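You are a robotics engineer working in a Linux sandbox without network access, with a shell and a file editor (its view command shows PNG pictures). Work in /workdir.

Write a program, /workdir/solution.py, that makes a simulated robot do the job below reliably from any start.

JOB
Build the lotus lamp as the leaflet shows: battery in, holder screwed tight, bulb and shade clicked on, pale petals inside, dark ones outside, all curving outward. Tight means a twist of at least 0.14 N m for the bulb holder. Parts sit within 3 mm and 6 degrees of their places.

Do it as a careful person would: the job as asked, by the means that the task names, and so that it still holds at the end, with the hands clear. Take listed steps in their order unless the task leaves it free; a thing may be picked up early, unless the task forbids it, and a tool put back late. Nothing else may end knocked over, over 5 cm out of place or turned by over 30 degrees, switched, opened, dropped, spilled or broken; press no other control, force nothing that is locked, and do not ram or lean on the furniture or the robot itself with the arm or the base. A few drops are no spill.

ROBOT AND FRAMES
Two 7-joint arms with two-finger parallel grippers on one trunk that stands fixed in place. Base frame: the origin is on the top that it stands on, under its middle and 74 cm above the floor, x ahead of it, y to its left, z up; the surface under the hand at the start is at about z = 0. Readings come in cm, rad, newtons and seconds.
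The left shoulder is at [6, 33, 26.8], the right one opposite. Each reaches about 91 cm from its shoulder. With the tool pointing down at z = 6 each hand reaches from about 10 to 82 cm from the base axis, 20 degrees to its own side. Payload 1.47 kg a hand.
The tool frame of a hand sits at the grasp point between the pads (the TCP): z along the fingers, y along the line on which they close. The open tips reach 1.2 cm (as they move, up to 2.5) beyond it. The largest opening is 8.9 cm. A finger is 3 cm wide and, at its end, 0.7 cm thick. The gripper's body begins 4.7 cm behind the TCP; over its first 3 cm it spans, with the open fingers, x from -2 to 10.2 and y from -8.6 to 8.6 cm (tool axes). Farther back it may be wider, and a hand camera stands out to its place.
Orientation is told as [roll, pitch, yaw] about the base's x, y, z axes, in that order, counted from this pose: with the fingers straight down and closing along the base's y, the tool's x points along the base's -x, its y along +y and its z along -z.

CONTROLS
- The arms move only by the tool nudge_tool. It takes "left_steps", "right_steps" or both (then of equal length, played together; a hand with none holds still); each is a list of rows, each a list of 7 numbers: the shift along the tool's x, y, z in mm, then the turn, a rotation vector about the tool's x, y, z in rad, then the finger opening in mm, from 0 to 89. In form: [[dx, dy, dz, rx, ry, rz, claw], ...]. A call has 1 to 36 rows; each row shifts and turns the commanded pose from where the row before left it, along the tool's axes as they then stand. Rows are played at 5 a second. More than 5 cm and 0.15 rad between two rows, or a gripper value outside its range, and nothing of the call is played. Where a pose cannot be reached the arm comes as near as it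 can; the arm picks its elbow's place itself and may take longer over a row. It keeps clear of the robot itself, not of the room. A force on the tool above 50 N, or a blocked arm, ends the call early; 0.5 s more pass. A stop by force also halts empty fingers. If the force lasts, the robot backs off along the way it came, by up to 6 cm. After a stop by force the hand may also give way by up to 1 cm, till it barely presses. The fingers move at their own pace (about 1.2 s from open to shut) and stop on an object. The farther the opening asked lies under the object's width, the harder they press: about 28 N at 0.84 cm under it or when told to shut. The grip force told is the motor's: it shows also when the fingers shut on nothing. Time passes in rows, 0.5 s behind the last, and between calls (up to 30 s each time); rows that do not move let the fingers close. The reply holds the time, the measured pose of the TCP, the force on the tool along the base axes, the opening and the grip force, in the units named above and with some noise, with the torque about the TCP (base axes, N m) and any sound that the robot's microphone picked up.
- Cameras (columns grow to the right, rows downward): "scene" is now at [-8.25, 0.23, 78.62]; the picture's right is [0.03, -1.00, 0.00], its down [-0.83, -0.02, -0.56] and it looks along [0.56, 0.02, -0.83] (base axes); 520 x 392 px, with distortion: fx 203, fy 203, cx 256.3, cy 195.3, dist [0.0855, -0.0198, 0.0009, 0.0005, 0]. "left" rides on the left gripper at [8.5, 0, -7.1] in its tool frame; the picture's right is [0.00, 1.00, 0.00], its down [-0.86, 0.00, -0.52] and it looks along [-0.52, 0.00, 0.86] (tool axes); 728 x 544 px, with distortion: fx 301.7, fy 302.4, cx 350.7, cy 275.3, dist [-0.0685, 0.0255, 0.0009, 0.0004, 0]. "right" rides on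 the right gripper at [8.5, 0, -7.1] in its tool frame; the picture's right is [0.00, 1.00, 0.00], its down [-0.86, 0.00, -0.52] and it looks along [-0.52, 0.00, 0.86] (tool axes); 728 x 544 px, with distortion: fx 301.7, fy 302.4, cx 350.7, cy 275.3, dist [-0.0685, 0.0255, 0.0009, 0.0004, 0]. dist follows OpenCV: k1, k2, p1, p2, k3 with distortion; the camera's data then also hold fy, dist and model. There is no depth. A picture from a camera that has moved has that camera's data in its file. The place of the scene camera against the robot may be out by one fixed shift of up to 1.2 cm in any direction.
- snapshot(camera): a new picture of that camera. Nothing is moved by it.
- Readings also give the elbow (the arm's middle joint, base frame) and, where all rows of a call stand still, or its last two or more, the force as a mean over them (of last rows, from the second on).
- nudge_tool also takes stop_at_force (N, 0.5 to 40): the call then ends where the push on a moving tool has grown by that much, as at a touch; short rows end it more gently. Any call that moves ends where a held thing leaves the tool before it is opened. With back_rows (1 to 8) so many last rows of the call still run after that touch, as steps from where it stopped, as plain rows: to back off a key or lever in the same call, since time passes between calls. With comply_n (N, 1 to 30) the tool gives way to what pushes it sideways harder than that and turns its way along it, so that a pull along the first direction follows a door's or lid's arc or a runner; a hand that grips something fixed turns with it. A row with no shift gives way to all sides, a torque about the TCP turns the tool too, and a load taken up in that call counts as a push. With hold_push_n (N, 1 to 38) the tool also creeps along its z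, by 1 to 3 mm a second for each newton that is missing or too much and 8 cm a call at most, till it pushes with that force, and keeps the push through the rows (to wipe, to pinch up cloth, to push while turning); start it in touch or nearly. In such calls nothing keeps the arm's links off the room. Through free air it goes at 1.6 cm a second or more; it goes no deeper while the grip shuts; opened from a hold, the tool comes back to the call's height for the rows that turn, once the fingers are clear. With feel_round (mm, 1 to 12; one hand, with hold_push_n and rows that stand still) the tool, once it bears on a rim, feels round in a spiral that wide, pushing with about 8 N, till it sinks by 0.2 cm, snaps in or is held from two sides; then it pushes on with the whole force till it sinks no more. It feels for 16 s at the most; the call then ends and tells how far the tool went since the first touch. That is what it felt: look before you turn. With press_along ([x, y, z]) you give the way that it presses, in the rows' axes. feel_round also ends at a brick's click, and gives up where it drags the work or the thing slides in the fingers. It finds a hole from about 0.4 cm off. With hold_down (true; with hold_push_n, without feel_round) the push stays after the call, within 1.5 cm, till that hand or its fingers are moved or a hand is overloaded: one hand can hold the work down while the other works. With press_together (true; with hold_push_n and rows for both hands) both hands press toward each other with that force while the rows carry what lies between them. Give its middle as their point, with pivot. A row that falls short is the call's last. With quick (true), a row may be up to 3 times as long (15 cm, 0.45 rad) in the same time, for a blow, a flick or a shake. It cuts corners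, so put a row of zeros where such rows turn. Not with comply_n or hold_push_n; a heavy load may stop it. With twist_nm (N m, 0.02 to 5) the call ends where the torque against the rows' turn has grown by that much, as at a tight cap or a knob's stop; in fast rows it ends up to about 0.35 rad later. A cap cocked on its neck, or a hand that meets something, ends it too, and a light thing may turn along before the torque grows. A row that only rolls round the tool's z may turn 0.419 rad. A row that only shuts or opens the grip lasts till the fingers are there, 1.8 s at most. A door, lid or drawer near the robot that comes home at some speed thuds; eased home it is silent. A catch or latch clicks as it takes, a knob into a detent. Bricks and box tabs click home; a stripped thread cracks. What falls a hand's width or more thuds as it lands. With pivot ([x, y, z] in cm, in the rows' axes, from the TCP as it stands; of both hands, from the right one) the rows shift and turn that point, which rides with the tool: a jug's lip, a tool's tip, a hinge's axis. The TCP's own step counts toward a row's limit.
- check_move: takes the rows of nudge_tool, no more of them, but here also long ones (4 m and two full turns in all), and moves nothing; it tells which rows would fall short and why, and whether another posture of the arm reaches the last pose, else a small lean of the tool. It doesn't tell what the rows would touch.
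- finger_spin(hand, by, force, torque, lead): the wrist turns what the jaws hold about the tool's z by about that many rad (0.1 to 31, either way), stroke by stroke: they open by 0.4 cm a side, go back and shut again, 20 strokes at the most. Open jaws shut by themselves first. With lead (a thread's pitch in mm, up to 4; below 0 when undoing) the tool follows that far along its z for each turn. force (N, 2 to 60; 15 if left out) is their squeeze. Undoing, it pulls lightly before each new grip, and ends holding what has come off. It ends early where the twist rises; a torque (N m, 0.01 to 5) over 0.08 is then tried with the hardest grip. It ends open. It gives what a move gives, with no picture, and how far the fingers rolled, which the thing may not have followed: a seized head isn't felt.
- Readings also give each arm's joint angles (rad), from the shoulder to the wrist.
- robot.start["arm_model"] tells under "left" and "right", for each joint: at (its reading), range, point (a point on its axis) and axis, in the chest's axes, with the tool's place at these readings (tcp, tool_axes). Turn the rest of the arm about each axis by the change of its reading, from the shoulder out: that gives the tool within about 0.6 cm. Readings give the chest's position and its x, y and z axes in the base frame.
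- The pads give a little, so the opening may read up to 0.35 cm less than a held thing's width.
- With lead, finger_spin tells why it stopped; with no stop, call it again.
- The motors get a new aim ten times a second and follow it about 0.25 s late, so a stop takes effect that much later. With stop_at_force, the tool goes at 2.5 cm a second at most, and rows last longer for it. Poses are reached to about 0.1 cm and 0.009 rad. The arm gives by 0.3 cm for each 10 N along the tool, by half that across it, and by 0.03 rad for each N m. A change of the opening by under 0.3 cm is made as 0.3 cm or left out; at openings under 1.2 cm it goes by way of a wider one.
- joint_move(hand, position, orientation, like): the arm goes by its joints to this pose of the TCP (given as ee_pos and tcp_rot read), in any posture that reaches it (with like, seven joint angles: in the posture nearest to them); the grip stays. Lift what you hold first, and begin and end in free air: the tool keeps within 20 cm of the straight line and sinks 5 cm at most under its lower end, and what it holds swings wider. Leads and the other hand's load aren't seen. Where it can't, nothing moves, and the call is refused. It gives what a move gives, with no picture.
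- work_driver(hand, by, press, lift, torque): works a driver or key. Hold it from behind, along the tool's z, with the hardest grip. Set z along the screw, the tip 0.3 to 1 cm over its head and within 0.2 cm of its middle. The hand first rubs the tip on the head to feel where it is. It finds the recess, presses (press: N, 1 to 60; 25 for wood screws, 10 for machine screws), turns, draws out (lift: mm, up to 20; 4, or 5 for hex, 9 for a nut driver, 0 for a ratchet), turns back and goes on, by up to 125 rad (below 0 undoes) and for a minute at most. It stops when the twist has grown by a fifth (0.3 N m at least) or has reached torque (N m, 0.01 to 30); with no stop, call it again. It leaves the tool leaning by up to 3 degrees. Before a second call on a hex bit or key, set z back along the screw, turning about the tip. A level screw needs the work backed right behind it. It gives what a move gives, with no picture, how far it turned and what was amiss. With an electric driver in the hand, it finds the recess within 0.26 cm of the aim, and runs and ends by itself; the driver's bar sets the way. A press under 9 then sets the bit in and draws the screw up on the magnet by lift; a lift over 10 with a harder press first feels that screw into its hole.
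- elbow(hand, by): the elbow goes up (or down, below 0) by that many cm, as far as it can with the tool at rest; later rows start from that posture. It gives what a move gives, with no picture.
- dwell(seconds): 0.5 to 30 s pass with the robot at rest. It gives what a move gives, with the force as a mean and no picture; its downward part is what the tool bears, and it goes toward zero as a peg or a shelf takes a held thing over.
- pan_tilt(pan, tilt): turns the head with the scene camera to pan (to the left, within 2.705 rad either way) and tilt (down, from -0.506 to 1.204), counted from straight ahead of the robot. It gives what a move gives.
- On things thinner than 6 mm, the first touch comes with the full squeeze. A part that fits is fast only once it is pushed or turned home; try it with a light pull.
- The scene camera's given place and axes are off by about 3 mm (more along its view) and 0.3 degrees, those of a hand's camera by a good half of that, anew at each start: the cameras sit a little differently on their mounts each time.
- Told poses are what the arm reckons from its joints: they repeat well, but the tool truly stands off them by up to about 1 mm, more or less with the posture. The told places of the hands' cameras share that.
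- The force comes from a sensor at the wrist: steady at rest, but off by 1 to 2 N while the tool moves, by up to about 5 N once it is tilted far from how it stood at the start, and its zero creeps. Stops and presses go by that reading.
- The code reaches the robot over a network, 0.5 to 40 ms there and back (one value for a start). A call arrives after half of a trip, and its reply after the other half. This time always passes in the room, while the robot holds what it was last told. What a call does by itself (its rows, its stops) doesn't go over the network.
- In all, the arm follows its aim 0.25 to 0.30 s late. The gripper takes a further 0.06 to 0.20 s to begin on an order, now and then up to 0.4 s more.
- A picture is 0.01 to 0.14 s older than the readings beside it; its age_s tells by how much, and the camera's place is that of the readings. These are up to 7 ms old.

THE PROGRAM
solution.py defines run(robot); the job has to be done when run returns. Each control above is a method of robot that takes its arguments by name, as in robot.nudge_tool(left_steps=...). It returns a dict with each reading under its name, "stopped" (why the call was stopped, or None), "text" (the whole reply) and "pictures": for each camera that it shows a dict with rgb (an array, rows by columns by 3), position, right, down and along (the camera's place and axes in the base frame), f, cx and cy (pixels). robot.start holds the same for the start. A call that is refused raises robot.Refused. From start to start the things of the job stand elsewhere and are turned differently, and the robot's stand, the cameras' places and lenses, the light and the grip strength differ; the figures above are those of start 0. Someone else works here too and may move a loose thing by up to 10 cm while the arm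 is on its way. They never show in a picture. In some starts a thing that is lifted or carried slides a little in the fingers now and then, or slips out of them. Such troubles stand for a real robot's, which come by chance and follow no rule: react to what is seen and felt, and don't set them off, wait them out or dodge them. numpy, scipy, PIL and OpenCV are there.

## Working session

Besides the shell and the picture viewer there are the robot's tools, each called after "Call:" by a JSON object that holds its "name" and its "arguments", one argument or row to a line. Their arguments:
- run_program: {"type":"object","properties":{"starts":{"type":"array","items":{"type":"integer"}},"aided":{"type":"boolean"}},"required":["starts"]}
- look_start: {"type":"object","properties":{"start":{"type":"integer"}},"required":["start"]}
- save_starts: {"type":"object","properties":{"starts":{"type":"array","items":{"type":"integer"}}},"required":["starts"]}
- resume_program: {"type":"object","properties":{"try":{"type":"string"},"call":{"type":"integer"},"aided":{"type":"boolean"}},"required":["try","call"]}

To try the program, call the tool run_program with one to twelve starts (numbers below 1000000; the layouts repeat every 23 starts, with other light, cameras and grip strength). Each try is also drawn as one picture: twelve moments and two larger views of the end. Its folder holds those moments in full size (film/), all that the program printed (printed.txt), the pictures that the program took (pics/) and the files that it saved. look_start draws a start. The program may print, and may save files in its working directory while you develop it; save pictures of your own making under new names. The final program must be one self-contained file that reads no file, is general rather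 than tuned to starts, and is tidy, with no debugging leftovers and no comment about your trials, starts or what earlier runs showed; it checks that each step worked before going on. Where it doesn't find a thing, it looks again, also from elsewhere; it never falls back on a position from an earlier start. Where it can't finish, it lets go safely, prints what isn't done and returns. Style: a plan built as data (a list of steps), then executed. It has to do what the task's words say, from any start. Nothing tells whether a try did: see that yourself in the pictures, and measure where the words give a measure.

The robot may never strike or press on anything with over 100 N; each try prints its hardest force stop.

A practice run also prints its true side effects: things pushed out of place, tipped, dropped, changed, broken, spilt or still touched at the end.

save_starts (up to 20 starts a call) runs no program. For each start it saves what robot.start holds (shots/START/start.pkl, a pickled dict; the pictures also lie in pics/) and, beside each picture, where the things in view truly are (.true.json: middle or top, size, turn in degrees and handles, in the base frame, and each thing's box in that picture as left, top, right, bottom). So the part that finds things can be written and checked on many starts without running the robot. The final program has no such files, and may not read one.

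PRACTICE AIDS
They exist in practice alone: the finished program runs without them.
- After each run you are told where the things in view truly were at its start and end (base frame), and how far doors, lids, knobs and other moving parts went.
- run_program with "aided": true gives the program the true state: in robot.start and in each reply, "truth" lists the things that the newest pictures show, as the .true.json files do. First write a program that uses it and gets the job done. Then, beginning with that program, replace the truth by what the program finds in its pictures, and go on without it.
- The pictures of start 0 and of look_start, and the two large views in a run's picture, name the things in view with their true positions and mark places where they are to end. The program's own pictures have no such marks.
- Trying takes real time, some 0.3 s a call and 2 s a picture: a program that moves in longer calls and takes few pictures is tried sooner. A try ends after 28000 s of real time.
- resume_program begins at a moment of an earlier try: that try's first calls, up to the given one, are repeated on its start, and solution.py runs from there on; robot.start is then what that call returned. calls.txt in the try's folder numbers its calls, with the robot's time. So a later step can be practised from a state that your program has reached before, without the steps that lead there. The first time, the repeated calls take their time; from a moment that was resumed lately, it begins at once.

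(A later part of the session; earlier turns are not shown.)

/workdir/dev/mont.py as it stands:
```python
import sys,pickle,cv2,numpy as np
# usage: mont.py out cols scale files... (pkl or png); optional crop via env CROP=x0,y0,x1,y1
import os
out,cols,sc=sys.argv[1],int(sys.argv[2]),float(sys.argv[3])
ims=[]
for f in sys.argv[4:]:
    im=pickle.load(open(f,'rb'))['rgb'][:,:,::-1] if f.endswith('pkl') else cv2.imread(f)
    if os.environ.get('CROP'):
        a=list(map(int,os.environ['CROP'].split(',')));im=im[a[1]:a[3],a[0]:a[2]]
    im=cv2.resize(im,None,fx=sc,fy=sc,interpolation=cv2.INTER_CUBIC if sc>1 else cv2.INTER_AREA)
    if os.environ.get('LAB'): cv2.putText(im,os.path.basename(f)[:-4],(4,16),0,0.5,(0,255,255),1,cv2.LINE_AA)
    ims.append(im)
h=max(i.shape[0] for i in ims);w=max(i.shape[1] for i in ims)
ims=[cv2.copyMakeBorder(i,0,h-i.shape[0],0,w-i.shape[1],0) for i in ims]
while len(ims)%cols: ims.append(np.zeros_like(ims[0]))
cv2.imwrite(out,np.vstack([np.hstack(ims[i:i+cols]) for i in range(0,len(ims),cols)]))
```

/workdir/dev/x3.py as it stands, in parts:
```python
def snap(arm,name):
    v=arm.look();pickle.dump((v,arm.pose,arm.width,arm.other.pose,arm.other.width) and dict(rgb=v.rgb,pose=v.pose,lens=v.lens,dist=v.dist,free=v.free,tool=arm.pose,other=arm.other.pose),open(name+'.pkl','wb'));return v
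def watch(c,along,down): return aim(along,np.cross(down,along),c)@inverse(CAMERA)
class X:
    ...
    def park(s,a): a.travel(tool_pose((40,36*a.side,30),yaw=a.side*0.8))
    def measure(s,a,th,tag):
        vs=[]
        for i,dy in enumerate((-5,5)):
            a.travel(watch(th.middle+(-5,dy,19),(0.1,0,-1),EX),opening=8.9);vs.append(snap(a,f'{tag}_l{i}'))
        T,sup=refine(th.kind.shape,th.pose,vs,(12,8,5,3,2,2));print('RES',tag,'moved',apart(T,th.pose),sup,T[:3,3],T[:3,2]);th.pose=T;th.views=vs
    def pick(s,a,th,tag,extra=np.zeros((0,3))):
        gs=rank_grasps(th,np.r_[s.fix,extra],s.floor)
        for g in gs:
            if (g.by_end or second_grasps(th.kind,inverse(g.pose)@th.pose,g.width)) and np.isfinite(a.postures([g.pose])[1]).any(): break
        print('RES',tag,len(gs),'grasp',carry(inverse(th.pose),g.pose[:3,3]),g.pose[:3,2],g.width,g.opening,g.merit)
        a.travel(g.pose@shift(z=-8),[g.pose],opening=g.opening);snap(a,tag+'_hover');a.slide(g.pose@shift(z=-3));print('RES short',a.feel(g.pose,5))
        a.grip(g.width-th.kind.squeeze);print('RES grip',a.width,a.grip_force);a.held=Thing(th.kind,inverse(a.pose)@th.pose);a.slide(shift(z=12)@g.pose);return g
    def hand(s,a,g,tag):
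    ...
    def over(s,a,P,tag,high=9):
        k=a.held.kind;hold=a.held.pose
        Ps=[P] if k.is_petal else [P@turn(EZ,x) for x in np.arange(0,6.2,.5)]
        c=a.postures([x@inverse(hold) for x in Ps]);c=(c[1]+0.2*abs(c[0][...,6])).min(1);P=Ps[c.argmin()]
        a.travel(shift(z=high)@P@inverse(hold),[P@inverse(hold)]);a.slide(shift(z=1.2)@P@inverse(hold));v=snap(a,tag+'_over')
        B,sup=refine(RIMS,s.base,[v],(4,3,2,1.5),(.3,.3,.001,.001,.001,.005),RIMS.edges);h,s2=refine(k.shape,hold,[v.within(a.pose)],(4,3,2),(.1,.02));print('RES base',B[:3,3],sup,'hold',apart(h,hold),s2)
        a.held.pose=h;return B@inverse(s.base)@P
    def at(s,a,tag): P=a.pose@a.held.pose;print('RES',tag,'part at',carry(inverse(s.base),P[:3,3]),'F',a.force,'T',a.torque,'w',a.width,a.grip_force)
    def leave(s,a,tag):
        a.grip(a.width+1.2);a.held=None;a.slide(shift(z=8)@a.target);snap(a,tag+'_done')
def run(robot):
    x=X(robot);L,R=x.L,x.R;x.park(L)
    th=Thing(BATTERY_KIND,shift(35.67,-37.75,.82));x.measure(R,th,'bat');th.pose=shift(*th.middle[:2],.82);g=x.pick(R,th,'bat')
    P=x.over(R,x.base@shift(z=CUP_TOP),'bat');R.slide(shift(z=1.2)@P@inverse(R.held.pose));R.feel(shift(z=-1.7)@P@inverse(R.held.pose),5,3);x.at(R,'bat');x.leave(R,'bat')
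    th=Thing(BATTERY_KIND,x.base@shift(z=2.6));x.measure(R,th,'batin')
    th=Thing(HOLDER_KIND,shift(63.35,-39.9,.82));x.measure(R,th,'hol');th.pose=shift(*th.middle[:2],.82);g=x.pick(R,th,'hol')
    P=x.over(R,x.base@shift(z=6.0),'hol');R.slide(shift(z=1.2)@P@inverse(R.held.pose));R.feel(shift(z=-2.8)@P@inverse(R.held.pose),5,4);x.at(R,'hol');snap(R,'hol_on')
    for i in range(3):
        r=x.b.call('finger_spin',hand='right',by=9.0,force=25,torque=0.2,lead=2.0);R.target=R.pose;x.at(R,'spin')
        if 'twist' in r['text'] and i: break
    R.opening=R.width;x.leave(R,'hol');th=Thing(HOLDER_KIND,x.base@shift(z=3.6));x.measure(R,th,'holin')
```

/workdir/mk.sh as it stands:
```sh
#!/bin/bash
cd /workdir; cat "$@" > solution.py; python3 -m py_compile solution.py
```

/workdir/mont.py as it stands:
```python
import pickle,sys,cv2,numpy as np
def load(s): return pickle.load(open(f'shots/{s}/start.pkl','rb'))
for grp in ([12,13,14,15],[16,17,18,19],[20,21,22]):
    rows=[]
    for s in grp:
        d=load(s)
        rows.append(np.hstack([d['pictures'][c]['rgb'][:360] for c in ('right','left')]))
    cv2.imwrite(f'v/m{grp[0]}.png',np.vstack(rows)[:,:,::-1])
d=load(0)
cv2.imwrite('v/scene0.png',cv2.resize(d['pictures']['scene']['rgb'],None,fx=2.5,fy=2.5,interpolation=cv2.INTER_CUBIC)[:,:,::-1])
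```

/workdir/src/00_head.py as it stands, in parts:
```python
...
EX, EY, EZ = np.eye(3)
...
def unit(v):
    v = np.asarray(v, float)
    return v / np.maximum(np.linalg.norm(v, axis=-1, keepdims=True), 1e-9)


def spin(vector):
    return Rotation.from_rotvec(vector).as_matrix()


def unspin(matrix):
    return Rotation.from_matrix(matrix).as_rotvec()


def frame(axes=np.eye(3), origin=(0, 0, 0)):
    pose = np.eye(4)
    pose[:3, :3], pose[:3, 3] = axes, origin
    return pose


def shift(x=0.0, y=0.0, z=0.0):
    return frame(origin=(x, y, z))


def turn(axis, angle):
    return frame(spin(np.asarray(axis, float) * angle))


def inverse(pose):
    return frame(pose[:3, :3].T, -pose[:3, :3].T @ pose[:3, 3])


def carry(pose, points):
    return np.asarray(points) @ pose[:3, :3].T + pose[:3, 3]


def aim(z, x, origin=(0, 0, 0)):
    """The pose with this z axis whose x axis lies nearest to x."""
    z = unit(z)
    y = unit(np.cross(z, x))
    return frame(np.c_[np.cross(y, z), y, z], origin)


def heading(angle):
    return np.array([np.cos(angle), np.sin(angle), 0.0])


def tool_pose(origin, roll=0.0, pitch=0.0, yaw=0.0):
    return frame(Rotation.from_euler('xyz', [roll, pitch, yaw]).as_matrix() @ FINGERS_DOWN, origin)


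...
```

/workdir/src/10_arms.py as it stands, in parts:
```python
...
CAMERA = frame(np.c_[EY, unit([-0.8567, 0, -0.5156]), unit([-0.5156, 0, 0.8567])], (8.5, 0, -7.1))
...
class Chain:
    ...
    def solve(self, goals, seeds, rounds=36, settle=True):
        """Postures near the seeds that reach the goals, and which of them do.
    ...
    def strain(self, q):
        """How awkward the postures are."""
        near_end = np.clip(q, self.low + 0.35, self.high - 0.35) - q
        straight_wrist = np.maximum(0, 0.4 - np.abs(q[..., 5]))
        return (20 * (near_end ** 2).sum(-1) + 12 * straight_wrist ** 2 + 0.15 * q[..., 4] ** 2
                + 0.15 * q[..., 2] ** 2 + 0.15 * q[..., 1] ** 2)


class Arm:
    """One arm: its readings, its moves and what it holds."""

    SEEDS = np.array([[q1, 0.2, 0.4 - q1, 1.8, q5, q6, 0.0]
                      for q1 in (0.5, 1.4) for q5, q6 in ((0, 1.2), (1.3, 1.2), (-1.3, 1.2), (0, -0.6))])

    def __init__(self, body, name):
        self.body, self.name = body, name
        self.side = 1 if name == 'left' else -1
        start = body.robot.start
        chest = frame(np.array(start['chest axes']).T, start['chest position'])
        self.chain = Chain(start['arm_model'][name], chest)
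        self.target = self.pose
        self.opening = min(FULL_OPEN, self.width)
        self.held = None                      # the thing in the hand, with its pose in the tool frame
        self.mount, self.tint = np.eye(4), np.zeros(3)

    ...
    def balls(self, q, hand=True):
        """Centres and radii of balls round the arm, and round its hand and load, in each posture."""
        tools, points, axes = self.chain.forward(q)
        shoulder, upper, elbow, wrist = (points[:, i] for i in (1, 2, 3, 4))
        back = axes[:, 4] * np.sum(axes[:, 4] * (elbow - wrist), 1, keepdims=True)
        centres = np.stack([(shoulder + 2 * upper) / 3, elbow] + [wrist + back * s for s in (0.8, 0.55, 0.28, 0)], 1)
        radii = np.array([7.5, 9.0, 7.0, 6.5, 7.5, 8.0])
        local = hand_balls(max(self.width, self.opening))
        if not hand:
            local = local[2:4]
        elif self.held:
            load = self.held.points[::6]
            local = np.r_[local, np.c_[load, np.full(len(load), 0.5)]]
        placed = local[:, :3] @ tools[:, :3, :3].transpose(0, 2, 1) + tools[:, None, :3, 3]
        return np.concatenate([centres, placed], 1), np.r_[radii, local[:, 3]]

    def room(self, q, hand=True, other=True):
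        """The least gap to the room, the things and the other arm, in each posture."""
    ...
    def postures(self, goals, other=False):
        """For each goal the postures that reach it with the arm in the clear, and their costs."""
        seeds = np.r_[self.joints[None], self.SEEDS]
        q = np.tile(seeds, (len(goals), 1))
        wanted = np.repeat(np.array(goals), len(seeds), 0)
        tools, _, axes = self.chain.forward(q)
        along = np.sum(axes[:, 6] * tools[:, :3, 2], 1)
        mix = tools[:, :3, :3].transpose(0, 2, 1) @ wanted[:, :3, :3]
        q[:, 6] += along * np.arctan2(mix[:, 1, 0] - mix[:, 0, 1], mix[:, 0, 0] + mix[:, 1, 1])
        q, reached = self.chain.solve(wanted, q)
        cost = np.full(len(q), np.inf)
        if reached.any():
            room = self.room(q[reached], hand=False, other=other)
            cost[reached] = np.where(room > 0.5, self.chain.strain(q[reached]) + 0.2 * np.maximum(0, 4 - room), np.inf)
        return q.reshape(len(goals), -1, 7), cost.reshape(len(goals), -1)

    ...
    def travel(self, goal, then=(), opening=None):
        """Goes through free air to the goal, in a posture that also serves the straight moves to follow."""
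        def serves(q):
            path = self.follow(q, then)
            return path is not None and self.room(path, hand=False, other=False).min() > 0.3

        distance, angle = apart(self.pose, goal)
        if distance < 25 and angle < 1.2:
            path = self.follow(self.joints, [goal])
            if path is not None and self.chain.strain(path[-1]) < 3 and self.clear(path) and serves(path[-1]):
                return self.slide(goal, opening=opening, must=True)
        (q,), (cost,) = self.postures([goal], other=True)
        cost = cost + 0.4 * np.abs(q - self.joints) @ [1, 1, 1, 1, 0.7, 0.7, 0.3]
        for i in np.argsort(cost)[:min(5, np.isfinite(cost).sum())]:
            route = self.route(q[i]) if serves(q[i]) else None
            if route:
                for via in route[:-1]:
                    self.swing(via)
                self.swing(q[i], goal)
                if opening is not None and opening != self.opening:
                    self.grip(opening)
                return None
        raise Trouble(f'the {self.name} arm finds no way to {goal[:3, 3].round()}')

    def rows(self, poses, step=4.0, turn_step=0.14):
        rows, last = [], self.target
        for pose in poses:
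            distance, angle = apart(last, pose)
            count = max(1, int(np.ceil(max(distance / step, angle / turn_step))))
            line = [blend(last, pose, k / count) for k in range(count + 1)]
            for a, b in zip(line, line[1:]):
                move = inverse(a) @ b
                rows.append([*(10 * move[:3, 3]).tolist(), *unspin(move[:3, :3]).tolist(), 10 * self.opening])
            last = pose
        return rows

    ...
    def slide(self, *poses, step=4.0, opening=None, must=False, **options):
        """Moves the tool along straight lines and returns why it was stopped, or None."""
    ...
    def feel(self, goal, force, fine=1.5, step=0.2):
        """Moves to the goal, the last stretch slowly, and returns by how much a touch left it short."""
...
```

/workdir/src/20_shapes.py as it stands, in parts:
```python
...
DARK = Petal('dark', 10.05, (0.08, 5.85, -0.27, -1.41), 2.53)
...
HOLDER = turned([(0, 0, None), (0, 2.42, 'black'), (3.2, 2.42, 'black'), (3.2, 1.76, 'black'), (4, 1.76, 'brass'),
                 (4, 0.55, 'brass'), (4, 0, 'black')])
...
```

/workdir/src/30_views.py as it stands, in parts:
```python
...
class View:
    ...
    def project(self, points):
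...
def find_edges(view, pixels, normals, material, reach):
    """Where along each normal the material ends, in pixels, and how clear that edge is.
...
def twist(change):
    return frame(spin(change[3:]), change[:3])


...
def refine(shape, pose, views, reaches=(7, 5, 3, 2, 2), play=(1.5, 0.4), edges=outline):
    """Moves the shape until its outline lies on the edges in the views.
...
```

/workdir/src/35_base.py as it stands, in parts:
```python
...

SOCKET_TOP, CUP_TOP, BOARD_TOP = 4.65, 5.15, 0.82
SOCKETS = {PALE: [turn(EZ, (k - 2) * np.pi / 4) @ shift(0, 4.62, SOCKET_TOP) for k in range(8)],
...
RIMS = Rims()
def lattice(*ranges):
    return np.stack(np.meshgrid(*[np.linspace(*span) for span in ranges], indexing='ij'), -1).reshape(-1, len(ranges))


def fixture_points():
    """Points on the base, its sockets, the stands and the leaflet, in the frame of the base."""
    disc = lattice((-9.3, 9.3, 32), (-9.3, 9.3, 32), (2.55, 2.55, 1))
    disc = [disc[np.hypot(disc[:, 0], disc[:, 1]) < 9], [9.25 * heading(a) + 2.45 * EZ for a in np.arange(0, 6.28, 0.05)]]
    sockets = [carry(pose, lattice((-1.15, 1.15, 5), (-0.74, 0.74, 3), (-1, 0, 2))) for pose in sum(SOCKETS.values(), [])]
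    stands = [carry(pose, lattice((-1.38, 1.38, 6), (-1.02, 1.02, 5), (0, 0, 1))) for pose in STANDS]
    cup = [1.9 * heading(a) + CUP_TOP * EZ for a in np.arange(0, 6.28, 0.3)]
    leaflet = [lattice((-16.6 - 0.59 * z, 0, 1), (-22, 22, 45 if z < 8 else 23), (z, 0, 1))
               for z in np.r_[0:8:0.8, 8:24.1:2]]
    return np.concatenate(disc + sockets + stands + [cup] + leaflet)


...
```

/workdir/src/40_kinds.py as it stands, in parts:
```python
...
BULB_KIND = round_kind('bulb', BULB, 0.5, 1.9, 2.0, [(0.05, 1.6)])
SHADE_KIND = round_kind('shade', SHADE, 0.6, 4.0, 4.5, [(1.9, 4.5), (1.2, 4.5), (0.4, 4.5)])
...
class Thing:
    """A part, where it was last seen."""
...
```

View /workdir/v/a.png

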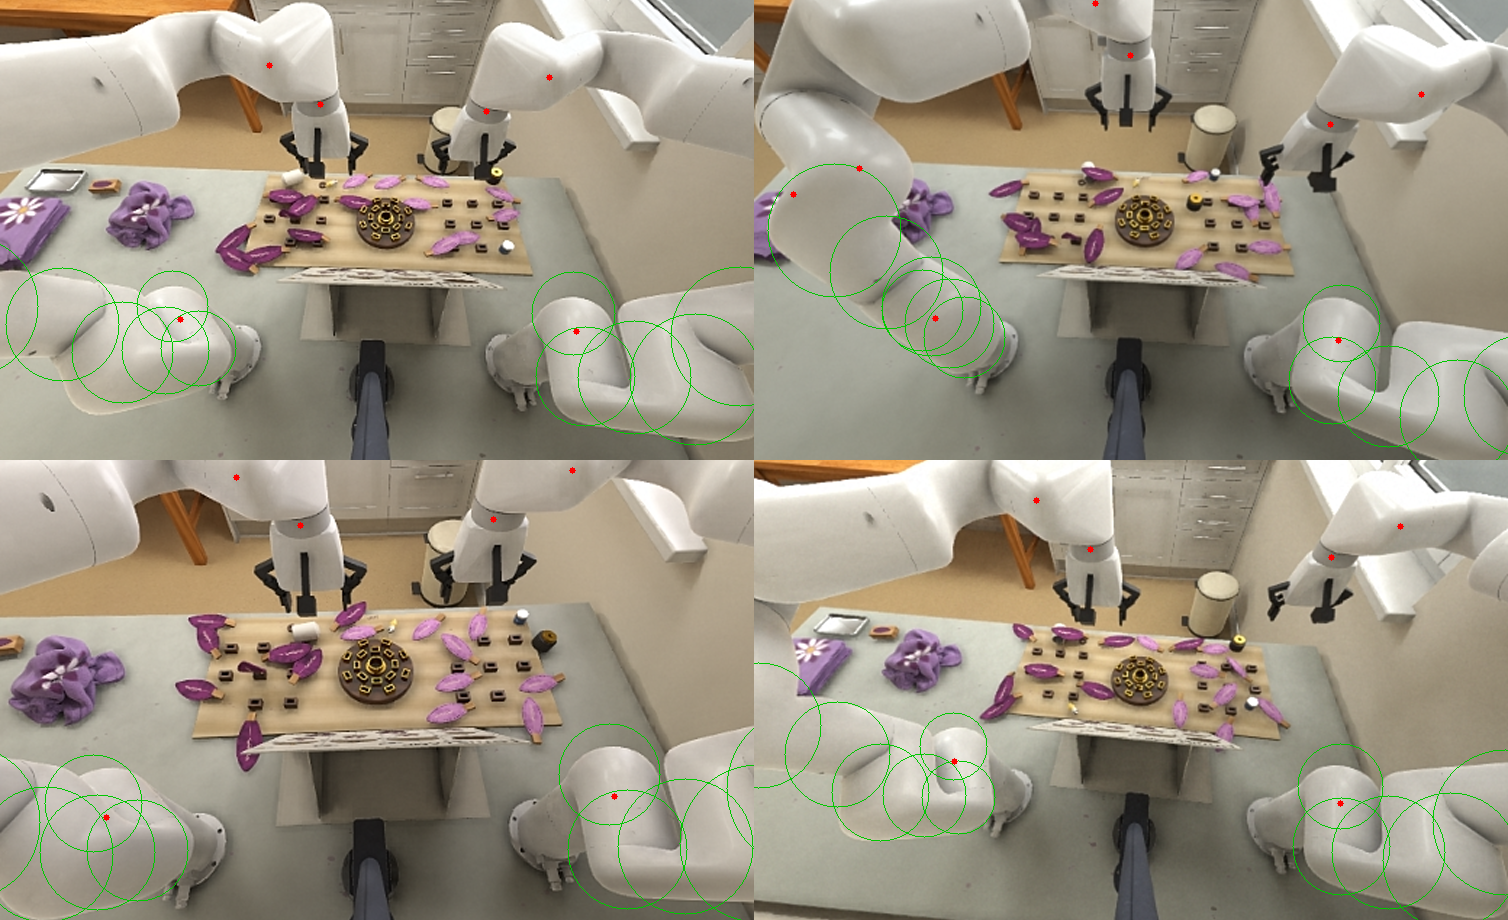

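```bash
cd /workdir
python - <<'E'
s=open('src/10_arms.py').read()
s=s.replace('''        centres = np.stack([(shoulder + 2 * upper) / 3, elbow] + [wrist + back * s for s in (0.8, 0.55, 0.28, 0)], 1)
        radii = np.array([7.5, 9.0, 7.0, 6.5, 7.5, 8.0])
''','''        up, inward = unit(upper - shoulder), -self.side * axes[:, 1]
        bulge = [shoulder + 6 * inward + k * up for k in (0, 3, 6, 9, 12, 15)]
        centres = np.stack(bulge + [shoulder + 14 * up, shoulder + 20 * up, elbow]
                           + [wrist + back * s for s in (0.8, 0.55, 0.28, 0)], 1)
        radii = np.array([5.9] * 6 + [6.5, 7.0, 9.0, 7.0, 6.5, 7.5, 8.0])
''')
s=s.replace("np.where(room > 0.5, self.chain.strain(q[reached]) + 0.2 * np.maximum(0, 4 - room), np.inf)","np.where(room > 1, self.chain.strain(q[reached]) + 0.3 * np.maximum(0, 3 - room), np.inf)")
s=s.replace("self.room(path, hand=False, other=False).min() > 0.3","self.room(path, hand=False, other=False).min() > 0.7")
s=s.replace('''    def rows(self''','''    def effort(self, goals):
        """How awkward and how far it is to go to each of the goals; infinite if out of reach."""
        q, cost = self.postures(goals)
        return (cost + 0.4 * np.abs(q - self.joints) @ self.SLOWNESS).min(1)

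    def rows(self''')
s=s.replace("cost = cost + 0.4 * np.abs(q - self.joints) @ [1, 1, 1, 1, 0.7, 0.7, 0.3]","cost = cost + 0.4 * np.abs(q - self.joints) @ self.SLOWNESS")
s=s.replace('''    def __init__(self, body, name):''','''    SLOWNESS = np.array([1, 1, 1, 1, 0.7, 0.7, 0.4])

    def __init__(self, body, name):''').replace("(0, -0.6))])\n\n    SLOW","(0, -0.6))])\n    SLOW")
open('src/10_arms.py','w').write(s)
s=open('src/35_base.py').read()
s=s.replace('''lattice((-16.6 - 0.59 * z, 0, 1), (-22, 22, 45 if z < 8 else 23), (z, 0, 1))
               for z in np.r_[0:8:0.8, 8:24.1:2]]''','''lattice((-15.2 - 0.577 * z, 0, 1), (-21, 21, 57 if z < 8 else 29), (z, 0, 1))
               for z in np.r_[0:8:0.7, 8.7:27:1.5]]''')
s+='''def calibrate(base, views):
    """The pose of the base and how each camera sits on its mount, from views of the base by the arms' names."""
    def unpack(values):
        mounts = {name: twist(values[4 + 6 * i:10 + 6 * i]) for i, name in enumerate(views)}
        for name, mount in mounts.items():
            for view in views[name]:
                view.pose = view.told @ mount
        return base @ frame(spin(values[3] * EZ), values[:3]), mounts

    def misfit(values):
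        pose = unpack(values)[0]
        errors = [clarity * np.sum((view.project(carry(pose, spots)) - found) * normals, 1)
                  for view, spots, found, normals, clarity in edges]
        return np.concatenate(errors)

    spread = np.r_[2, 2, 0.08, 0.1, ([0.18] * 3 + [0.003] * 3) * len(views)]
    values = np.zeros(len(spread))
    for reach in (6, 4, 3, 2, 1.5):
        pose, edges = unpack(values)[0], []
        for view in sum(views.values(), []):
            spots, pixels, normals, _ = RIMS.edges(view, RIMS, pose)
            if len(spots):
                offset, clarity = find_edges(view, pixels, normals, None, reach)
                edges.append((view, spots, pixels + offset[:, None] * normals, normals, clarity))
        for _ in range(3):
            error = misfit(values)
            slope = np.array([misfit(values + 0.01 * step) - error for step in np.diag(spread)]) * 100
            weight = 0.1 / (1 + (2 * error / reach) ** 2) ** 2
            values -= spread * np.linalg.solve((slope * weight) @ slope.T + np.eye(len(spread)),
                                               slope @ (weight * error) + values / spread)
    return unpack(values)


'''
open('src/35_base.py','w').write(s)
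s=open('dev/x3.py').read()
i=s.index('def run(');head,tail=s[:i],s[i:]
head=head.replace('''        for i,dy in enumerate((-5,5)):
            a.travel(watch(th.middle+(-5,dy,19),(0.1,0,-1),EX),opening=8.9);vs.append(snap(a,f'{tag}_l{i}'))''','''        for i,d in enumerate(((-5,-4),(5,4))):
            c=th.middle+(*d,21);gs=[watch(c,th.middle-c,heading(z))@turn(EY,0) for z in np.arange(0,6.2,np.pi/4)];g=gs[a.effort(gs).argmin()]
            a.travel(g,opening=8.9);vs.append(snap(a,f'{tag}_l{i}'))''')
head+='''    def calib(s,arms):
        vs={}
        for a in arms:
            if abs(a.other.pose[1,3])<30: s.park(a.other)
            vs[a.name]=[]
            for i,(yaw,p) in enumerate(((1.6,0),(3.14,.3),(-1.6,0))):
                T=tool_pose((0,0,0),pitch=p,yaw=yaw*a.side);C=T@CAMERA;T[:3,3]=s.base[:3,3]+(0,0,4.6)-20*carry(frame(C[:3,:3]),unit([0,-.25,1]))-C[:3,3]
                a.travel(T,opening=8.9);vs[a.name].append(snap(a,f'cal_{a.name}{i}'))
        s.base,m=calibrate(s.base,vs);print('RES base',s.base[:3,3],unspin(s.base[:3,:3]))
        for a in arms: a.mount=m[a.name];print('RES mount',a.mount[:3,3],unspin(a.mount[:3,:3])*57.3,[refine(RIMS,s.base,[v],(2,1.5),(.3,.3,.001,.001,.001,.005),RIMS.edges)[0][:2,3] for v in vs[a.name]])
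        pickle.dump((s.base,m),open('/workdir/dev/cal0.pk','wb'))
    def load(s):
        s.base,m=pickle.load(open('/workdir/dev/cal0.pk','rb'))
        for a in(s.L,s.R):a.mount=m[a.name]
'''
open('dev/xlib.py','w').write(head)
tail=tail.replace("x.park(L)","x.calib([L,R])")
open('dev/x3.py','w').write(tail)
E
./mk.sh src/*.py dev/devlib.py dev/xlib.py dev/x3.py && python -c "import solution"; grep -h -A3 '"battery' shots/*/pics/*scene*.true.json | head -5; python - <<'E'
import json,glob
for s in range(23):
    f=glob.glob(f'/workdir/shots/{s}/**/*scene*true.json',recursive=True)[0];d=json.load(open(f));d=d if isinstance(d,list) else d.get('things',d)
    print([t['centre'][2] for t in d if 'batt' in t['name']],end='')
E
```

```text
{"time_s": 0.0, "things": [{"name": "battery pack", "centre": [35.7, -37.6, 2.6], "size": [3.0, 3.0, 3.4], "yaw": -76.0, "tilt": 0, "foot_top_z": [0.9, 4.3], "box": [343, 207, 355, 217]}, {"name": "pale lamp petal", "centre": [56.4, -41.6, 1.2], "size": [4.4, 3.0, 11.4], "yaw": 150.0, "tilt": 104, "foot_top_z": [-1.8, 4.2], "box": [335, 170, 360, 182]}, {"name": "pale lamp petal", "centre": [35.7, -19.8, 2.3], "size": [4.4, 3.0, 11.4], "yaw": 24.0, "tilt": 93, "foot_top_z": [0.3, 4.3], "box": [292, 204, 318, 218]}, {"name": "pale lamp petal", "centre": [48.1, -40.0, 1.3], "size": [4.4, 3.0, 11.4], "yaw": 19.0, "tilt": 108, "foot_top_z": [-1.9, 4.5], "box": [335, 185, 359, 195]}, {"name": "pale lamp petal", "centre": [61.4, 6.6, 1.4], "size": [4.4, 3.0, 11.4], "yaw": -147.0, "tilt": 106, "foot_top_z": [-1.6, 4.5], "box": [236, 159, 257, 172]}, {"name": "pale lamp petal", "centre": [60.9, -4.6, 1.4], "size": [4.4, 3.0, 11.4], "yaw": -157.0, "tilt": 106, "foot_top_z": [-1.6, 4.5], "box": [258, 162, 280, 172]}, {"name": "pale lamp petal", "centre":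 [61.7, -19.1, 1.4], "size": [4.4, 3.0, 11.4], "yaw": -15.0, "tilt": 106, "foot_top_z": [-1.6, 4.5], "box": [286, 162, 310, 171]}, {"name": "pale lamp petal", "centre": [51.2, -14.3, 2.2], "size": [4.4, 3.0, 11.4], "yaw": -178.0, "tilt": 94, "foot_top_z": [0.3, 4.0], "box": [278, 178, 302, 186]}, {"name": "pale lamp petal", "centre": [39.1, -25.9, 1.4], "size": [4.4, 3.0, 11.4], "yaw": 10.0, "tilt": 106, "foot_top_z": [-1.6, 4.5], "box": [305, 201, 331, 210]}, {"name": "dark lamp petal", "centre": [51.2, 7.5, 2.8], "size": [5.4, 4.8, 12.6], "yaw": 165.0, "tilt": 60, "foot_top_z": [-2.8, 8.3], "box": [230, 176, 257, 185]}, {"name": "dark lamp petal", "centre": [49.1, 22.7, 3.1], "size": [5.4, 4.8, 12.6], "yaw": 54.0, "tilt": 57, "foot_top_z": [-2.7, 8.8], "box": [199, 175, 221, 190]}, {"name": "dark lamp petal", "centre": [52.4, 30.2, 3.2], "size": [5.4, 4.8, 12.6], "yaw": 177.0, "tilt": 65, "foot_top_z": [-1.8, 8.1], "box": [180, 172, 209, 181]}, {"name": "dark lamp petal", "centre": [38.1, 20.0, 2.6], "size": [5.4, 4.8, 12.6], "yaw": -15.0, "tilt": 73, "foot_top_z": [-2.4, 7.6], "box": [198, 199, 228, 209]}, {"name": "dark lamp petal", "centre": [41.9, 25.0, 7.1], "size": [5.4, 4.8, 12.6], "yaw": 90.0, "tilt": 2, "foot_top_z": [0.8, 13.5], "box": [192, 185, 207, 193]}, {"name": "dark lamp petal", "centre": [37.6, 41.6, 1.0], "size": [5.4, 4.8, 12.6], "yaw": 47.0, "tilt": 75, "foot_top_z": [-3.0, 5.0], "box": [148, 194, 177, 216]}, {"name": "dark lamp petal", "centre": [32.1, 31.2, 1.8], "size": [5.4, 4.8, 12.6], "yaw": 13.0, "tilt": 68, "foot_top_z": [-3.0, 6.6], "box": [166, 211, 200, 223]}]}
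--
{"time_s": 0.0, "things": [{"name": "battery pack", "centre": [48.2, -42.4, 1.5], "size": [3.0, 3.0, 3.4], "yaw": -3.0, "tilt": 90, "foot_top_z": [-0.2, 3.2], "box": [359, 186, 371, 194]}, {"name": "pale lamp petal", "centre": [52.4, -10.4, 1.4], "size": [4.4, 3.0, 11.4], "yaw": -139.0, "tilt": 106, "foot_top_z": [-1.6, 4.5], "box": [276, 170, 298, 186]}, {"name": "pale lamp petal", "centre": [38.4, -10.8, 1.4], "size": [4.4, 3.0, 11.4], "yaw": -141.0, "tilt": 106, "foot_top_z": [-1.6, 4.5], "box": [276, 197, 301, 215]}, {"name": "pale lamp petal", "centre": [47.5, -22.2, 1.4], "size": [4.4, 3.0, 11.4], "yaw": -10.0, "tilt": 106, "foot_top_z": [-1.6, 4.5], "box": [301, 184, 330, 194]}, {"name": "pale lamp petal", "centre": [61.9, -5.7, 1.4], "size": [4.4, 3.0, 11.4], "yaw": -151.0, "tilt": 106, "foot_top_z": [-1.6, 4.5], "box": [265, 156, 288, 167]}, {"name": "pale lamp petal", "centre": [27.1, -25.3, 1.0], "size": [4.4, 3.0, 11.4], "yaw": -14.0, "tilt": 109, "foot_top_z": [-3.0, 4.9], "box": [313, 229, 345, 242]}, {"name": "pale lamp petal", "centre": [58.5, -31.7, 1.4], "size": [4.4, 3.0, 11.4], "yaw": -117.0, "tilt": 106, "foot_top_z": [-1.6, 4.5], "box": [329, 161, 341, 180]}, {"name": "pale lamp petal", "centre": [47.5, -30.4, 1.4], "size": [4.4, 3.0, 11.4], "yaw": 87.0, "tilt": 106, "foot_top_z": [-1.6, 4.5], "box": [330, 179, 342, 202]}, {"name": "pale lamp petal", "centre": [62.8, -20.0, 1.4], "size": [4.4, 3.0, 11.4], "yaw": 166.0, "tilt": 107, "foot_top_z": [-1.7, 4.5], "box": [295, 157, 321, 166]}, {"name": "dark lamp petal", "centre": [42.2, 45.5, 1.0], "size": [5.4, 4.8, 12.6], "yaw": -27.0, "tilt": 75, "foot_top_z": [-3.0, 5.0], "box": [140, 186, 166, 201]}, {"name": "dark lamp petal", "centre": [50.1, 30.0, 7.1], "size": [5.4, 4.8, 12.6], "yaw": 90.0, "tilt":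 2, "foot_top_z": [0.8, 13.5], "box": [181, 164, 197, 174]}, {"name": "dark lamp petal", "centre": [32.0, 44.6, 1.1], "size": [5.4, 4.8, 12.6], "yaw": -19.0, "tilt": 75, "foot_top_z": [-3.0, 5.1], "box": [131, 207, 162, 221]}, {"name": "dark lamp petal", "centre": [48.7, 41.7, 1.7], "size": [5.4, 4.8, 12.6], "yaw": 87.0, "tilt": 68, "foot_top_z": [-2.8, 6.3], "box": [157, 168, 173, 192]}, {"name": "dark lamp petal", "centre": [31.0, 32.5, 1.6], "size": [5.4, 4.8, 12.6], "yaw": -23.0, "tilt": 69, "foot_top_z": [-3.0, 6.2], "box": [161, 209, 192, 227]}, {"name": "dark lamp petal", "centre": [39.7, 26.1, 2.3], "size": [5.4, 4.8, 12.6], "yaw": 164.0, "tilt": 67, "foot_top_z": [-3.2, 7.8], "box": [181, 193, 213, 205]}, {"name": "dark lamp petal", "centre": [31.4, 20.1, 3.4], "size": [5.4, 4.8, 12.6], "yaw": 60.0, "tilt": 52, "foot_top_z": [-2.3, 9.2], "box": [195, 205, 221, 226]}]}
--
{"time_s": 0.0, "things": [{"name": "battery pack", "centre": [55.9, -22.4, 2.6], "size": [3.0, 3.0, 3.4], "yaw": 25.0, "tilt": 0, "foot_top_z": [0.9, 4.3], "box": [311, 169, 319, 178]}, {"name": "pale lamp petal", "centre": [59.0, -8.1, 1.4], "size": [4.4, 3.0, 11.4], "yaw": 63.0, "tilt": 107, "foot_top_z": [-1.7, 4.5], "box": [276, 162, 290, 178]}, {"name": "pale lamp petal", "centre": [37.9, -26.3, 2.4], "size": [4.4, 3.0, 11.4], "yaw": -111.0, "tilt": 91, "foot_top_z": [0.6, 4.3], "box": [323, 198, 335, 219]}, {"name": "pale lamp petal", "centre": [46.0, -37.6, 2.0], "size": [4.4, 3.0, 11.4], "yaw": -173.0, "tilt": 95, "foot_top_z": [-0.1, 4.1], "box": [340, 190, 364, 199]}, {"name": "pale lamp petal", "centre": [61.4, -17.3, 1.3], "size": [4.4, 3.0, 11.4], "yaw": 43.0, "tilt": 110, "foot_top_z": [-2.4, 5.0], "box": [292, 161, 311, 172]}, {"name": "pale lamp petal", "centre": [27.4, -25.3, 0.7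], "size": [4.4, 3.0, 11.4], "yaw": -177.0, "tilt": 107, "foot_top_z": [-2.9, 4.4], "box": [315, 228, 344, 238]}, {"name": "pale lamp petal", "centre": [62.2, -37.8, 1.1], "size": [4.4, 3.0, 11.4], "yaw": -34.0, "tilt": 111, "foot_top_z": [-2.5, 4.7], "box": [334, 160, 357, 174]}, {"name": "pale lamp petal", "centre": [36.5, -12.7, 1.4], "size": [4.4, 3.0, 11.4], "yaw": 122.0, "tilt": 106, "foot_top_z": [-1.6, 4.5], "box": [286, 200, 305, 222]}, {"name": "pale lamp petal", "centre": [35.2, -37.2, 1.4], "size": [4.4, 3.0, 11.4], "yaw": -126.0, "tilt": 106, "foot_top_z": [-2.0, 4.8], "box": [348, 205, 365, 227]}, {"name": "dark lamp petal", "centre": [37.5, 46.5, 1.0], "size": [5.4, 4.8, 12.6], "yaw": -45.0, "tilt": 75, "foot_top_z": [-3.0, 5.0], "box": [147, 193, 165, 213]}, {"name": "dark lamp petal", "centre": [61.3, 4.8, 1.5], "size": [5.4, 4.8, 12.6], "yaw": 140.0, "tilt": 62, "foot_top_z": [-3.6, 6.5], "box": [246, 158, 267, 172]}, {"name": "dark lamp petal", "centre": [53.8, 30.3, 3.2], "size": [5.4, 4.8, 12.6], "yaw": 125.0, "tilt": 55, "foot_top_z": [-2.5, 8.9], "box": [195, 164, 209, 179]}, {"name": "dark lamp petal", "centre": [49.3, 22.1, 3.1], "size": [5.4, 4.8, 12.6], "yaw": 83.0, "tilt": 66, "foot_top_z": [-1.7, 7.9], "box": [209, 169, 223, 192]}, {"name": "dark lamp petal", "centre": [37.7, 23.6, 3.1], "size": [5.4, 4.8, 12.6], "yaw": 105.0, "tilt": 55, "foot_top_z": [-2.4, 8.7], "box": [202, 191, 216, 213]}, {"name": "dark lamp petal", "centre": [47.1, 42.4, 1.6], "size": [5.4, 4.8, 12.6], "yaw": -85.0, "tilt": 69, "foot_top_z": [-2.9, 6.1], "box": [166, 172, 179, 197]}, {"name": "dark lamp petal", "centre": [45.6, 14.4, 1.6], "size": [5.4, 4.8, 12.6], "yaw": -107.0, "tilt": 69, "foot_top_z": [-2.9, 6.1], "box": [226, 178, 241, 202]}]}
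[2.6][1.5][2.6][2.6][2.6][2.6][2.6][2.6][2.6][2.6][2.6][2.6][2.6][2.6][2.6][2.6][2.6][2.6][2.6][1.5][2.6][2.6][2.6]
```

Call:
{"name": "run_program", "arguments": {
  "starts": [0]
}}

```text
start 0: the program ran to its end; ended at 189 s after 67 calls; force stops 0; side effects: none; picture: runs/012_start0/film.png
truly, at the start (base frame, cm): battery pack middle [35.7, -37.6, 2.6], turned -76.0 degrees; pale lamp petal middle [56.4, -41.6, 1.2], turned 150.0 degrees; pale lamp petal middle [35.7, -19.8, 2.3], turned 24.0 degrees; pale lamp petal middle [48.1, -40.0, 1.3], turned 19.0 degrees; pale lamp petal middle [61.4, 6.6, 1.4], turned -147.0 degrees; pale lamp petal middle [60.9, -4.6, 1.4], turned -157.0 degrees; pale lamp petal middle [61.7, -19.1, 1.4], turned -15.0 degrees; pale lamp petal middle [51.2, -14.3, 2.2], turned -178.0 degrees; pale lamp petal middle [39.1, -25.9, 1.4], turned 10.0 degrees; dark lamp petal middle [51.2, 7.5, 2.8], turned 165.0 degrees; dark lamp petal middle [49.1, 22.7, 3.1], turned 54.0 degrees; dark lamp petal middle [52.4, 30.2, 3.2], turned 177.0 degrees; dark lamp petal middle [38.1, 20.0, 2.6], turned -15.0 degrees; dark lamp petal middle [41.9, 25.0, 7.1], turned 90.0 degrees; dark lamp petal middle [37.6, 41.6, 1.0], turned 47.0 degrees; dark lamp petal middle [32.1, 31.2, 1.8], turned 13.0 degrees
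truly, at the end (base frame, cm): battery pack middle [44.0, -3.1, 4.6], turned -54.0 degrees; pale lamp petal middle [56.4, -41.6, 1.2], turned 151.0 degrees; pale lamp petal middle [35.7, -19.8, 2.3], turned 24.0 degrees; pale lamp petal middle [48.1, -40.0, 1.3], turned 19.0 degrees; pale lamp petal middle [61.4, 6.6, 1.4], turned -147.0 degrees; pale lamp petal middle [60.9, -4.6, 1.4], turned -157.0 degrees; pale lamp petal middle [61.7, -19.1, 1.4], turned -15.0 degrees; pale lamp petal middle [51.2, -14.3, 2.2], turned -178.0 degrees; pale lamp petal middle [39.1, -25.9, 1.4], turned 10.0 degrees; dark lamp petal middle [51.4, 7.7, 2.7], turned 166.0 degrees; dark lamp petal middle [49.1, 22.6, 3.0], turned 54.0 degrees; dark lamp petal middle [52.4, 30.2, 3.2], turned 178.0 degrees; dark lamp petal middle [38.1, 20.0, 2.6], turned -15.0 degrees; dark lamp petal middle [41.9, 25.0, 7.1], turned 90.0 degrees; dark lamp petal middle [37.6, 41.6, 1.0], turned 47.0 degrees; dark lamp petal middle [32.1, 31.2, 1.8], turned 13.0 degrees
```

```bash
cd /workdir && grep -E "RES|finge|stopped|heard" runs/012_start0/log.txt | sed 's/np.float64//g' | cut -c1-420; CROP=180,100,540,400 LAB=1 python dev/mont.py v/a.png 4 1 runs/012_start0/{bat_done,hol_hover,hol_over,hol_on,hol_done,holin_l0,holin_l1,batin_l0}.pkl
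```

```text
RES base [44.02 -2.97  0.04] [0. 0. 0.]
RES mount [-0.1   0.02 -0.05] [-0.02 -0.04 -0.02] [array([44.02, -3.1 ]), array([44.03, -3.01]), array([43.97, -3.02])]
RES mount [0.2  0.13 0.09] [-0.07  0.06  0.03] [array([44.03, -2.9 ]), array([44.03, -2.97]), array([44.01, -2.94])]
RES bat moved ((0.30905705876204453), (0.027720900394261793)) 0.3110627271310858 [ 35.78 -37.47   0.76] [-0.03  0.    1.  ]
RES bat 48 grasp [0.   0.   4.37] [ 0.  0. -1.] 3.0 4.4 2.12
RES short 0.0
RES grip 3.0 16.3
RES base [44.01 -2.96  0.04] 0.5998565151527915 hold ((0.08386966719194489), (0.011582053572332126)) 0.6261541918851277
#32 t47.8 nudge R [44.08, -2.93, 9.31] [0.007, -0.01, -2.637] F[-0.1, -0.4, -0.3] w3.0 g16.7 {'stop_at_force': 5} stopped in row 10 (right hand): the force on the tool changed by as much as was asked; the commanded pose now lies on the row's line, as far along as the tool got
RES bat part at [0.   0.02 4.99] F [-0.1 -0.4 -0.3] T [0.08 0.02 0.  ] w 3.0 16.7
RES batin moved ((0.6238470860343514), (0.1594863362342101)) 0.4280532164661182 [43.83 -3.43  3.02] [0.08 0.14 0.99]
RES hol moved ((0.8367494368342803), (0.1460304226641516)) 0.43466223314513625 [ 63.89 -39.47   1.3 ] [-0.14 -0.03  0.99]
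RES hol 48 grasp [0.   0.   3.89] [ 0.  0. -1.] 4.8 6.199999999999999 2.12
RES short 0.0
RES grip 4.8 21.3
RES base [44.03 -2.93  0.04] 0.5827252652491948 hold ((0.060344473798947945), (0.002295442815510904)) 0.147662409336767
#56 t83.8 nudge R [44.11, -2.92, 8.62] [0.005, -0.005, -2.639] F[0.2, 0.1, 0.6] w4.8 g22.1 {'stop_at_force': 5} stopped in row 15 (right hand): the force on the tool changed by as much as was asked; the commanded pose now lies on the row's line, as far along as the tool got
RES hol part at [0.04 0.02 4.69] F [0.2 0.1 0.6] T [ 0.02  0.03 -0.01] w 4.8 22.1
#58 t116.4 finge R [43.96, -3.04, 8.35] [0.015, 0.005, 0.934] F[0.1, -0.1, 0.4] w7.1 g0.1 {'by': 9.0, 'force': 25, 'torque': 0.2, 'lead': 2.0} fingers rolled: 9.006 | strokes: 4
RES spin part at [-0.08 -0.02  4.42] F [ 0.1 -0.1  0.4] T [0.03 0.01 0.  ] w 7.1 0.1
#59 t158.1 finge R [43.97, -2.98, 8.02] [0.0, -0.004, 1.353] F[-0.3, 0.2, -0.1] w7.1 g0.1 {'by': 9.0, 'force': 25, 'torque': 0.2, 'lead': 2.0} fingers rolled: 9.006 | strokes: 4
RES spin part at [-0.03  0.04  4.09] F [-0.3  0.2 -0.1] T [-0.02 -0.05 -0.01] w 7.1 0.1
#60 t182.1 finge R [43.98, -3.01, 7.97] [-0.004, 0.002, -1.48] F[-0.2, 0.2, -0.2] w7.1 g0.0 {'by': 9.0, 'force': 25, 'torque': 0.2, 'lead': 2.0} fingers rolled: 0.524 | strokes: 2 | stopped: the twist at the wrist rose to the torque asked for
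RES spin part at [-0.06 -0.07  4.04] F [-0.2  0.2 -0.2] T [-0.02 -0.03  0.  ] w 7.1 0.0
RES holin moved ((0.5971956804703517), (0.08361607680316598)) 0.4842090561879247 [44.   -2.87  4.23] [ 0.01 -0.04  1.  ]
```

View /workdir/v/a.png

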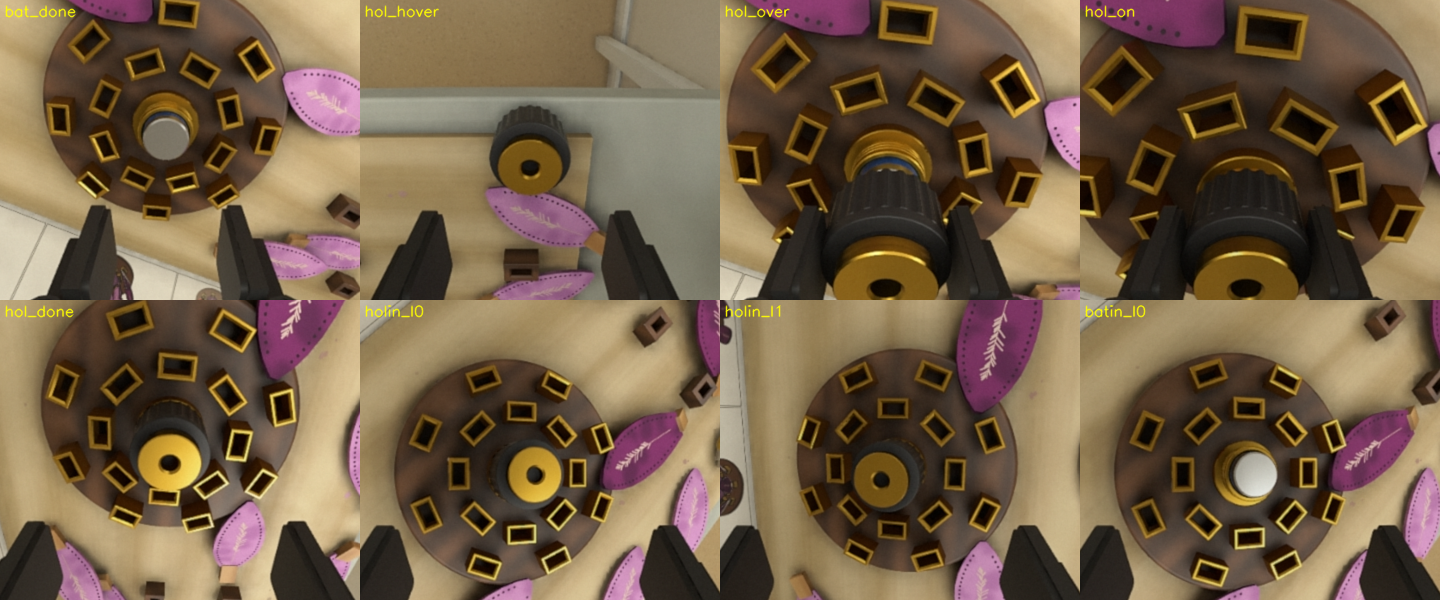

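```bash
cd /workdir
sed -i 's/4.65, 5.15, 0.82/4.68, 5.18, 0.88/' src/35_base.py
cat > dev/x5.py <<'E'
def truth_pose(t,k,sg=1):
    y=np.radians(t['yaw']); R=spin(EZ*y)@spin(EX*np.radians(t['tilt'])*sg)
    return frame(R,np.array(t['centre'])-R@k.shape.middle)
def run(robot):
    x=X(robot);L,R=x.L,x.R;x.load();x.base[2,3]=0;x.park(R)
    x.obs=np.r_[x.obs,carry(x.base@shift(z=4.07),HOLDER.skin),carry(shift(44,25,.9)@turn(EZ,np.pi/2),DARK.skin)];x.b.obstacles=cKDTree(x.obs)
    ring=np.array([(58.4-.0+1.2*np.cos(a),18.5+1.2*np.sin(a),1.8) for a in np.arange(0,6.2,.4)])
    for tag,th,z0,z1,F in(('bulb',Thing(BULB_KIND,aim((-.6,.79,.1),EZ,(60.5,13.95,1.6))),8.07,-1.2,(5,14)),('shade',Thing(SHADE_KIND,aim((-.48,.88,0),EZ,(61.77,25.9,3.1))),8.07,-1.6,(5,14))):
        x.measure(L,th,tag);g=x.pick(L,th,tag,ring);a=x.hand(L,g,tag)
        P=x.over(a,x.base@shift(z=z0),tag,7);H=inverse(a.held.pose);a.slide(shift(z=1.2)@P@H)
        for f in F:
            a.feel(shift(z=z1)@P@H,f,3,.15);x.at(a,f'{tag} {f}')
        snap(a,tag+'_in');x.leave(a,tag);x.measure(a,Thing(th.kind,shift(z=-.75)@P),tag+'in');x.park(a)
E
./mk.sh src/*.py dev/devlib.py dev/xlib.py dev/x5.py && python -c "import solution"; tail -4 runs/012_start0/calls.txt | cut -c1-150
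```

```text
64 186.6 s nudge_tool
65 186.7 s snapshot
66 188.7 s nudge_tool
67 188.7 s snapshot
```

Call:
{"name": "resume_program", "arguments": {
  "try": "012_start0",
  "call": 62
}}

```text
start 0: the program ran to its end; ended at 310 s after 84 calls; force stops 0; side effects: none; picture: runs/013_start0/film.png
truly, at the start (base frame, cm): battery pack middle [35.7, -37.6, 2.6], turned -76.0 degrees; pale lamp petal middle [56.4, -41.6, 1.2], turned 150.0 degrees; pale lamp petal middle [35.7, -19.8, 2.3], turned 24.0 degrees; pale lamp petal middle [48.1, -40.0, 1.3], turned 19.0 degrees; pale lamp petal middle [61.4, 6.6, 1.4], turned -147.0 degrees; pale lamp petal middle [60.9, -4.6, 1.4], turned -157.0 degrees; pale lamp petal middle [61.7, -19.1, 1.4], turned -15.0 degrees; pale lamp petal middle [51.2, -14.3, 2.2], turned -178.0 degrees; pale lamp petal middle [39.1, -25.9, 1.4], turned 10.0 degrees; dark lamp petal middle [51.2, 7.5, 2.8], turned 165.0 degrees; dark lamp petal middle [49.1, 22.7, 3.1], turned 54.0 degrees; dark lamp petal middle [52.4, 30.2, 3.2], turned 177.0 degrees; dark lamp petal middle [38.1, 20.0, 2.6], turned -15.0 degrees; dark lamp petal middle [41.9, 25.0, 7.1], turned 90.0 degrees; dark lamp petal middle [37.6, 41.6, 1.0], turned 47.0 degrees; dark lamp petal middle [32.1, 31.2, 1.8], turned 13.0 degrees
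truly, at the end (base frame, cm): pale lamp petal middle [56.4, -41.6, 1.2], turned 151.0 degrees; pale lamp petal middle [35.7, -19.8, 2.3], turned 24.0 degrees; pale lamp petal middle [48.1, -40.0, 1.3], turned 19.0 degrees; pale lamp petal middle [61.4, 6.6, 1.4], turned -147.0 degrees; pale lamp petal middle [60.9, -4.6, 1.4], turned -157.0 degrees; pale lamp petal middle [61.7, -19.1, 1.4], turned -15.0 degrees; pale lamp petal middle [51.2, -14.3, 2.2], turned -178.0 degrees; pale lamp petal middle [39.1, -25.9, 1.4], turned 10.0 degrees; dark lamp petal middle [51.4, 7.7, 2.7], turned 166.0 degrees; dark lamp petal middle [49.1, 22.6, 3.0], turned 54.0 degrees; dark lamp petal middle [52.4, 30.1, 3.2], turned 178.0 degrees; dark lamp petal middle [38.1, 20.0, 2.6], turned -15.0 degrees; dark lamp petal middle [41.9, 25.0, 7.1], turned 90.0 degrees; dark lamp petal middle [37.6, 41.6, 1.0], turned 47.0 degrees; dark lamp petal middle [32.1, 31.2, 1.8], turned 13.0 degrees; dark lamp petal middle [29.9, 38.5, 1.5], turned -28.0 degrees
```

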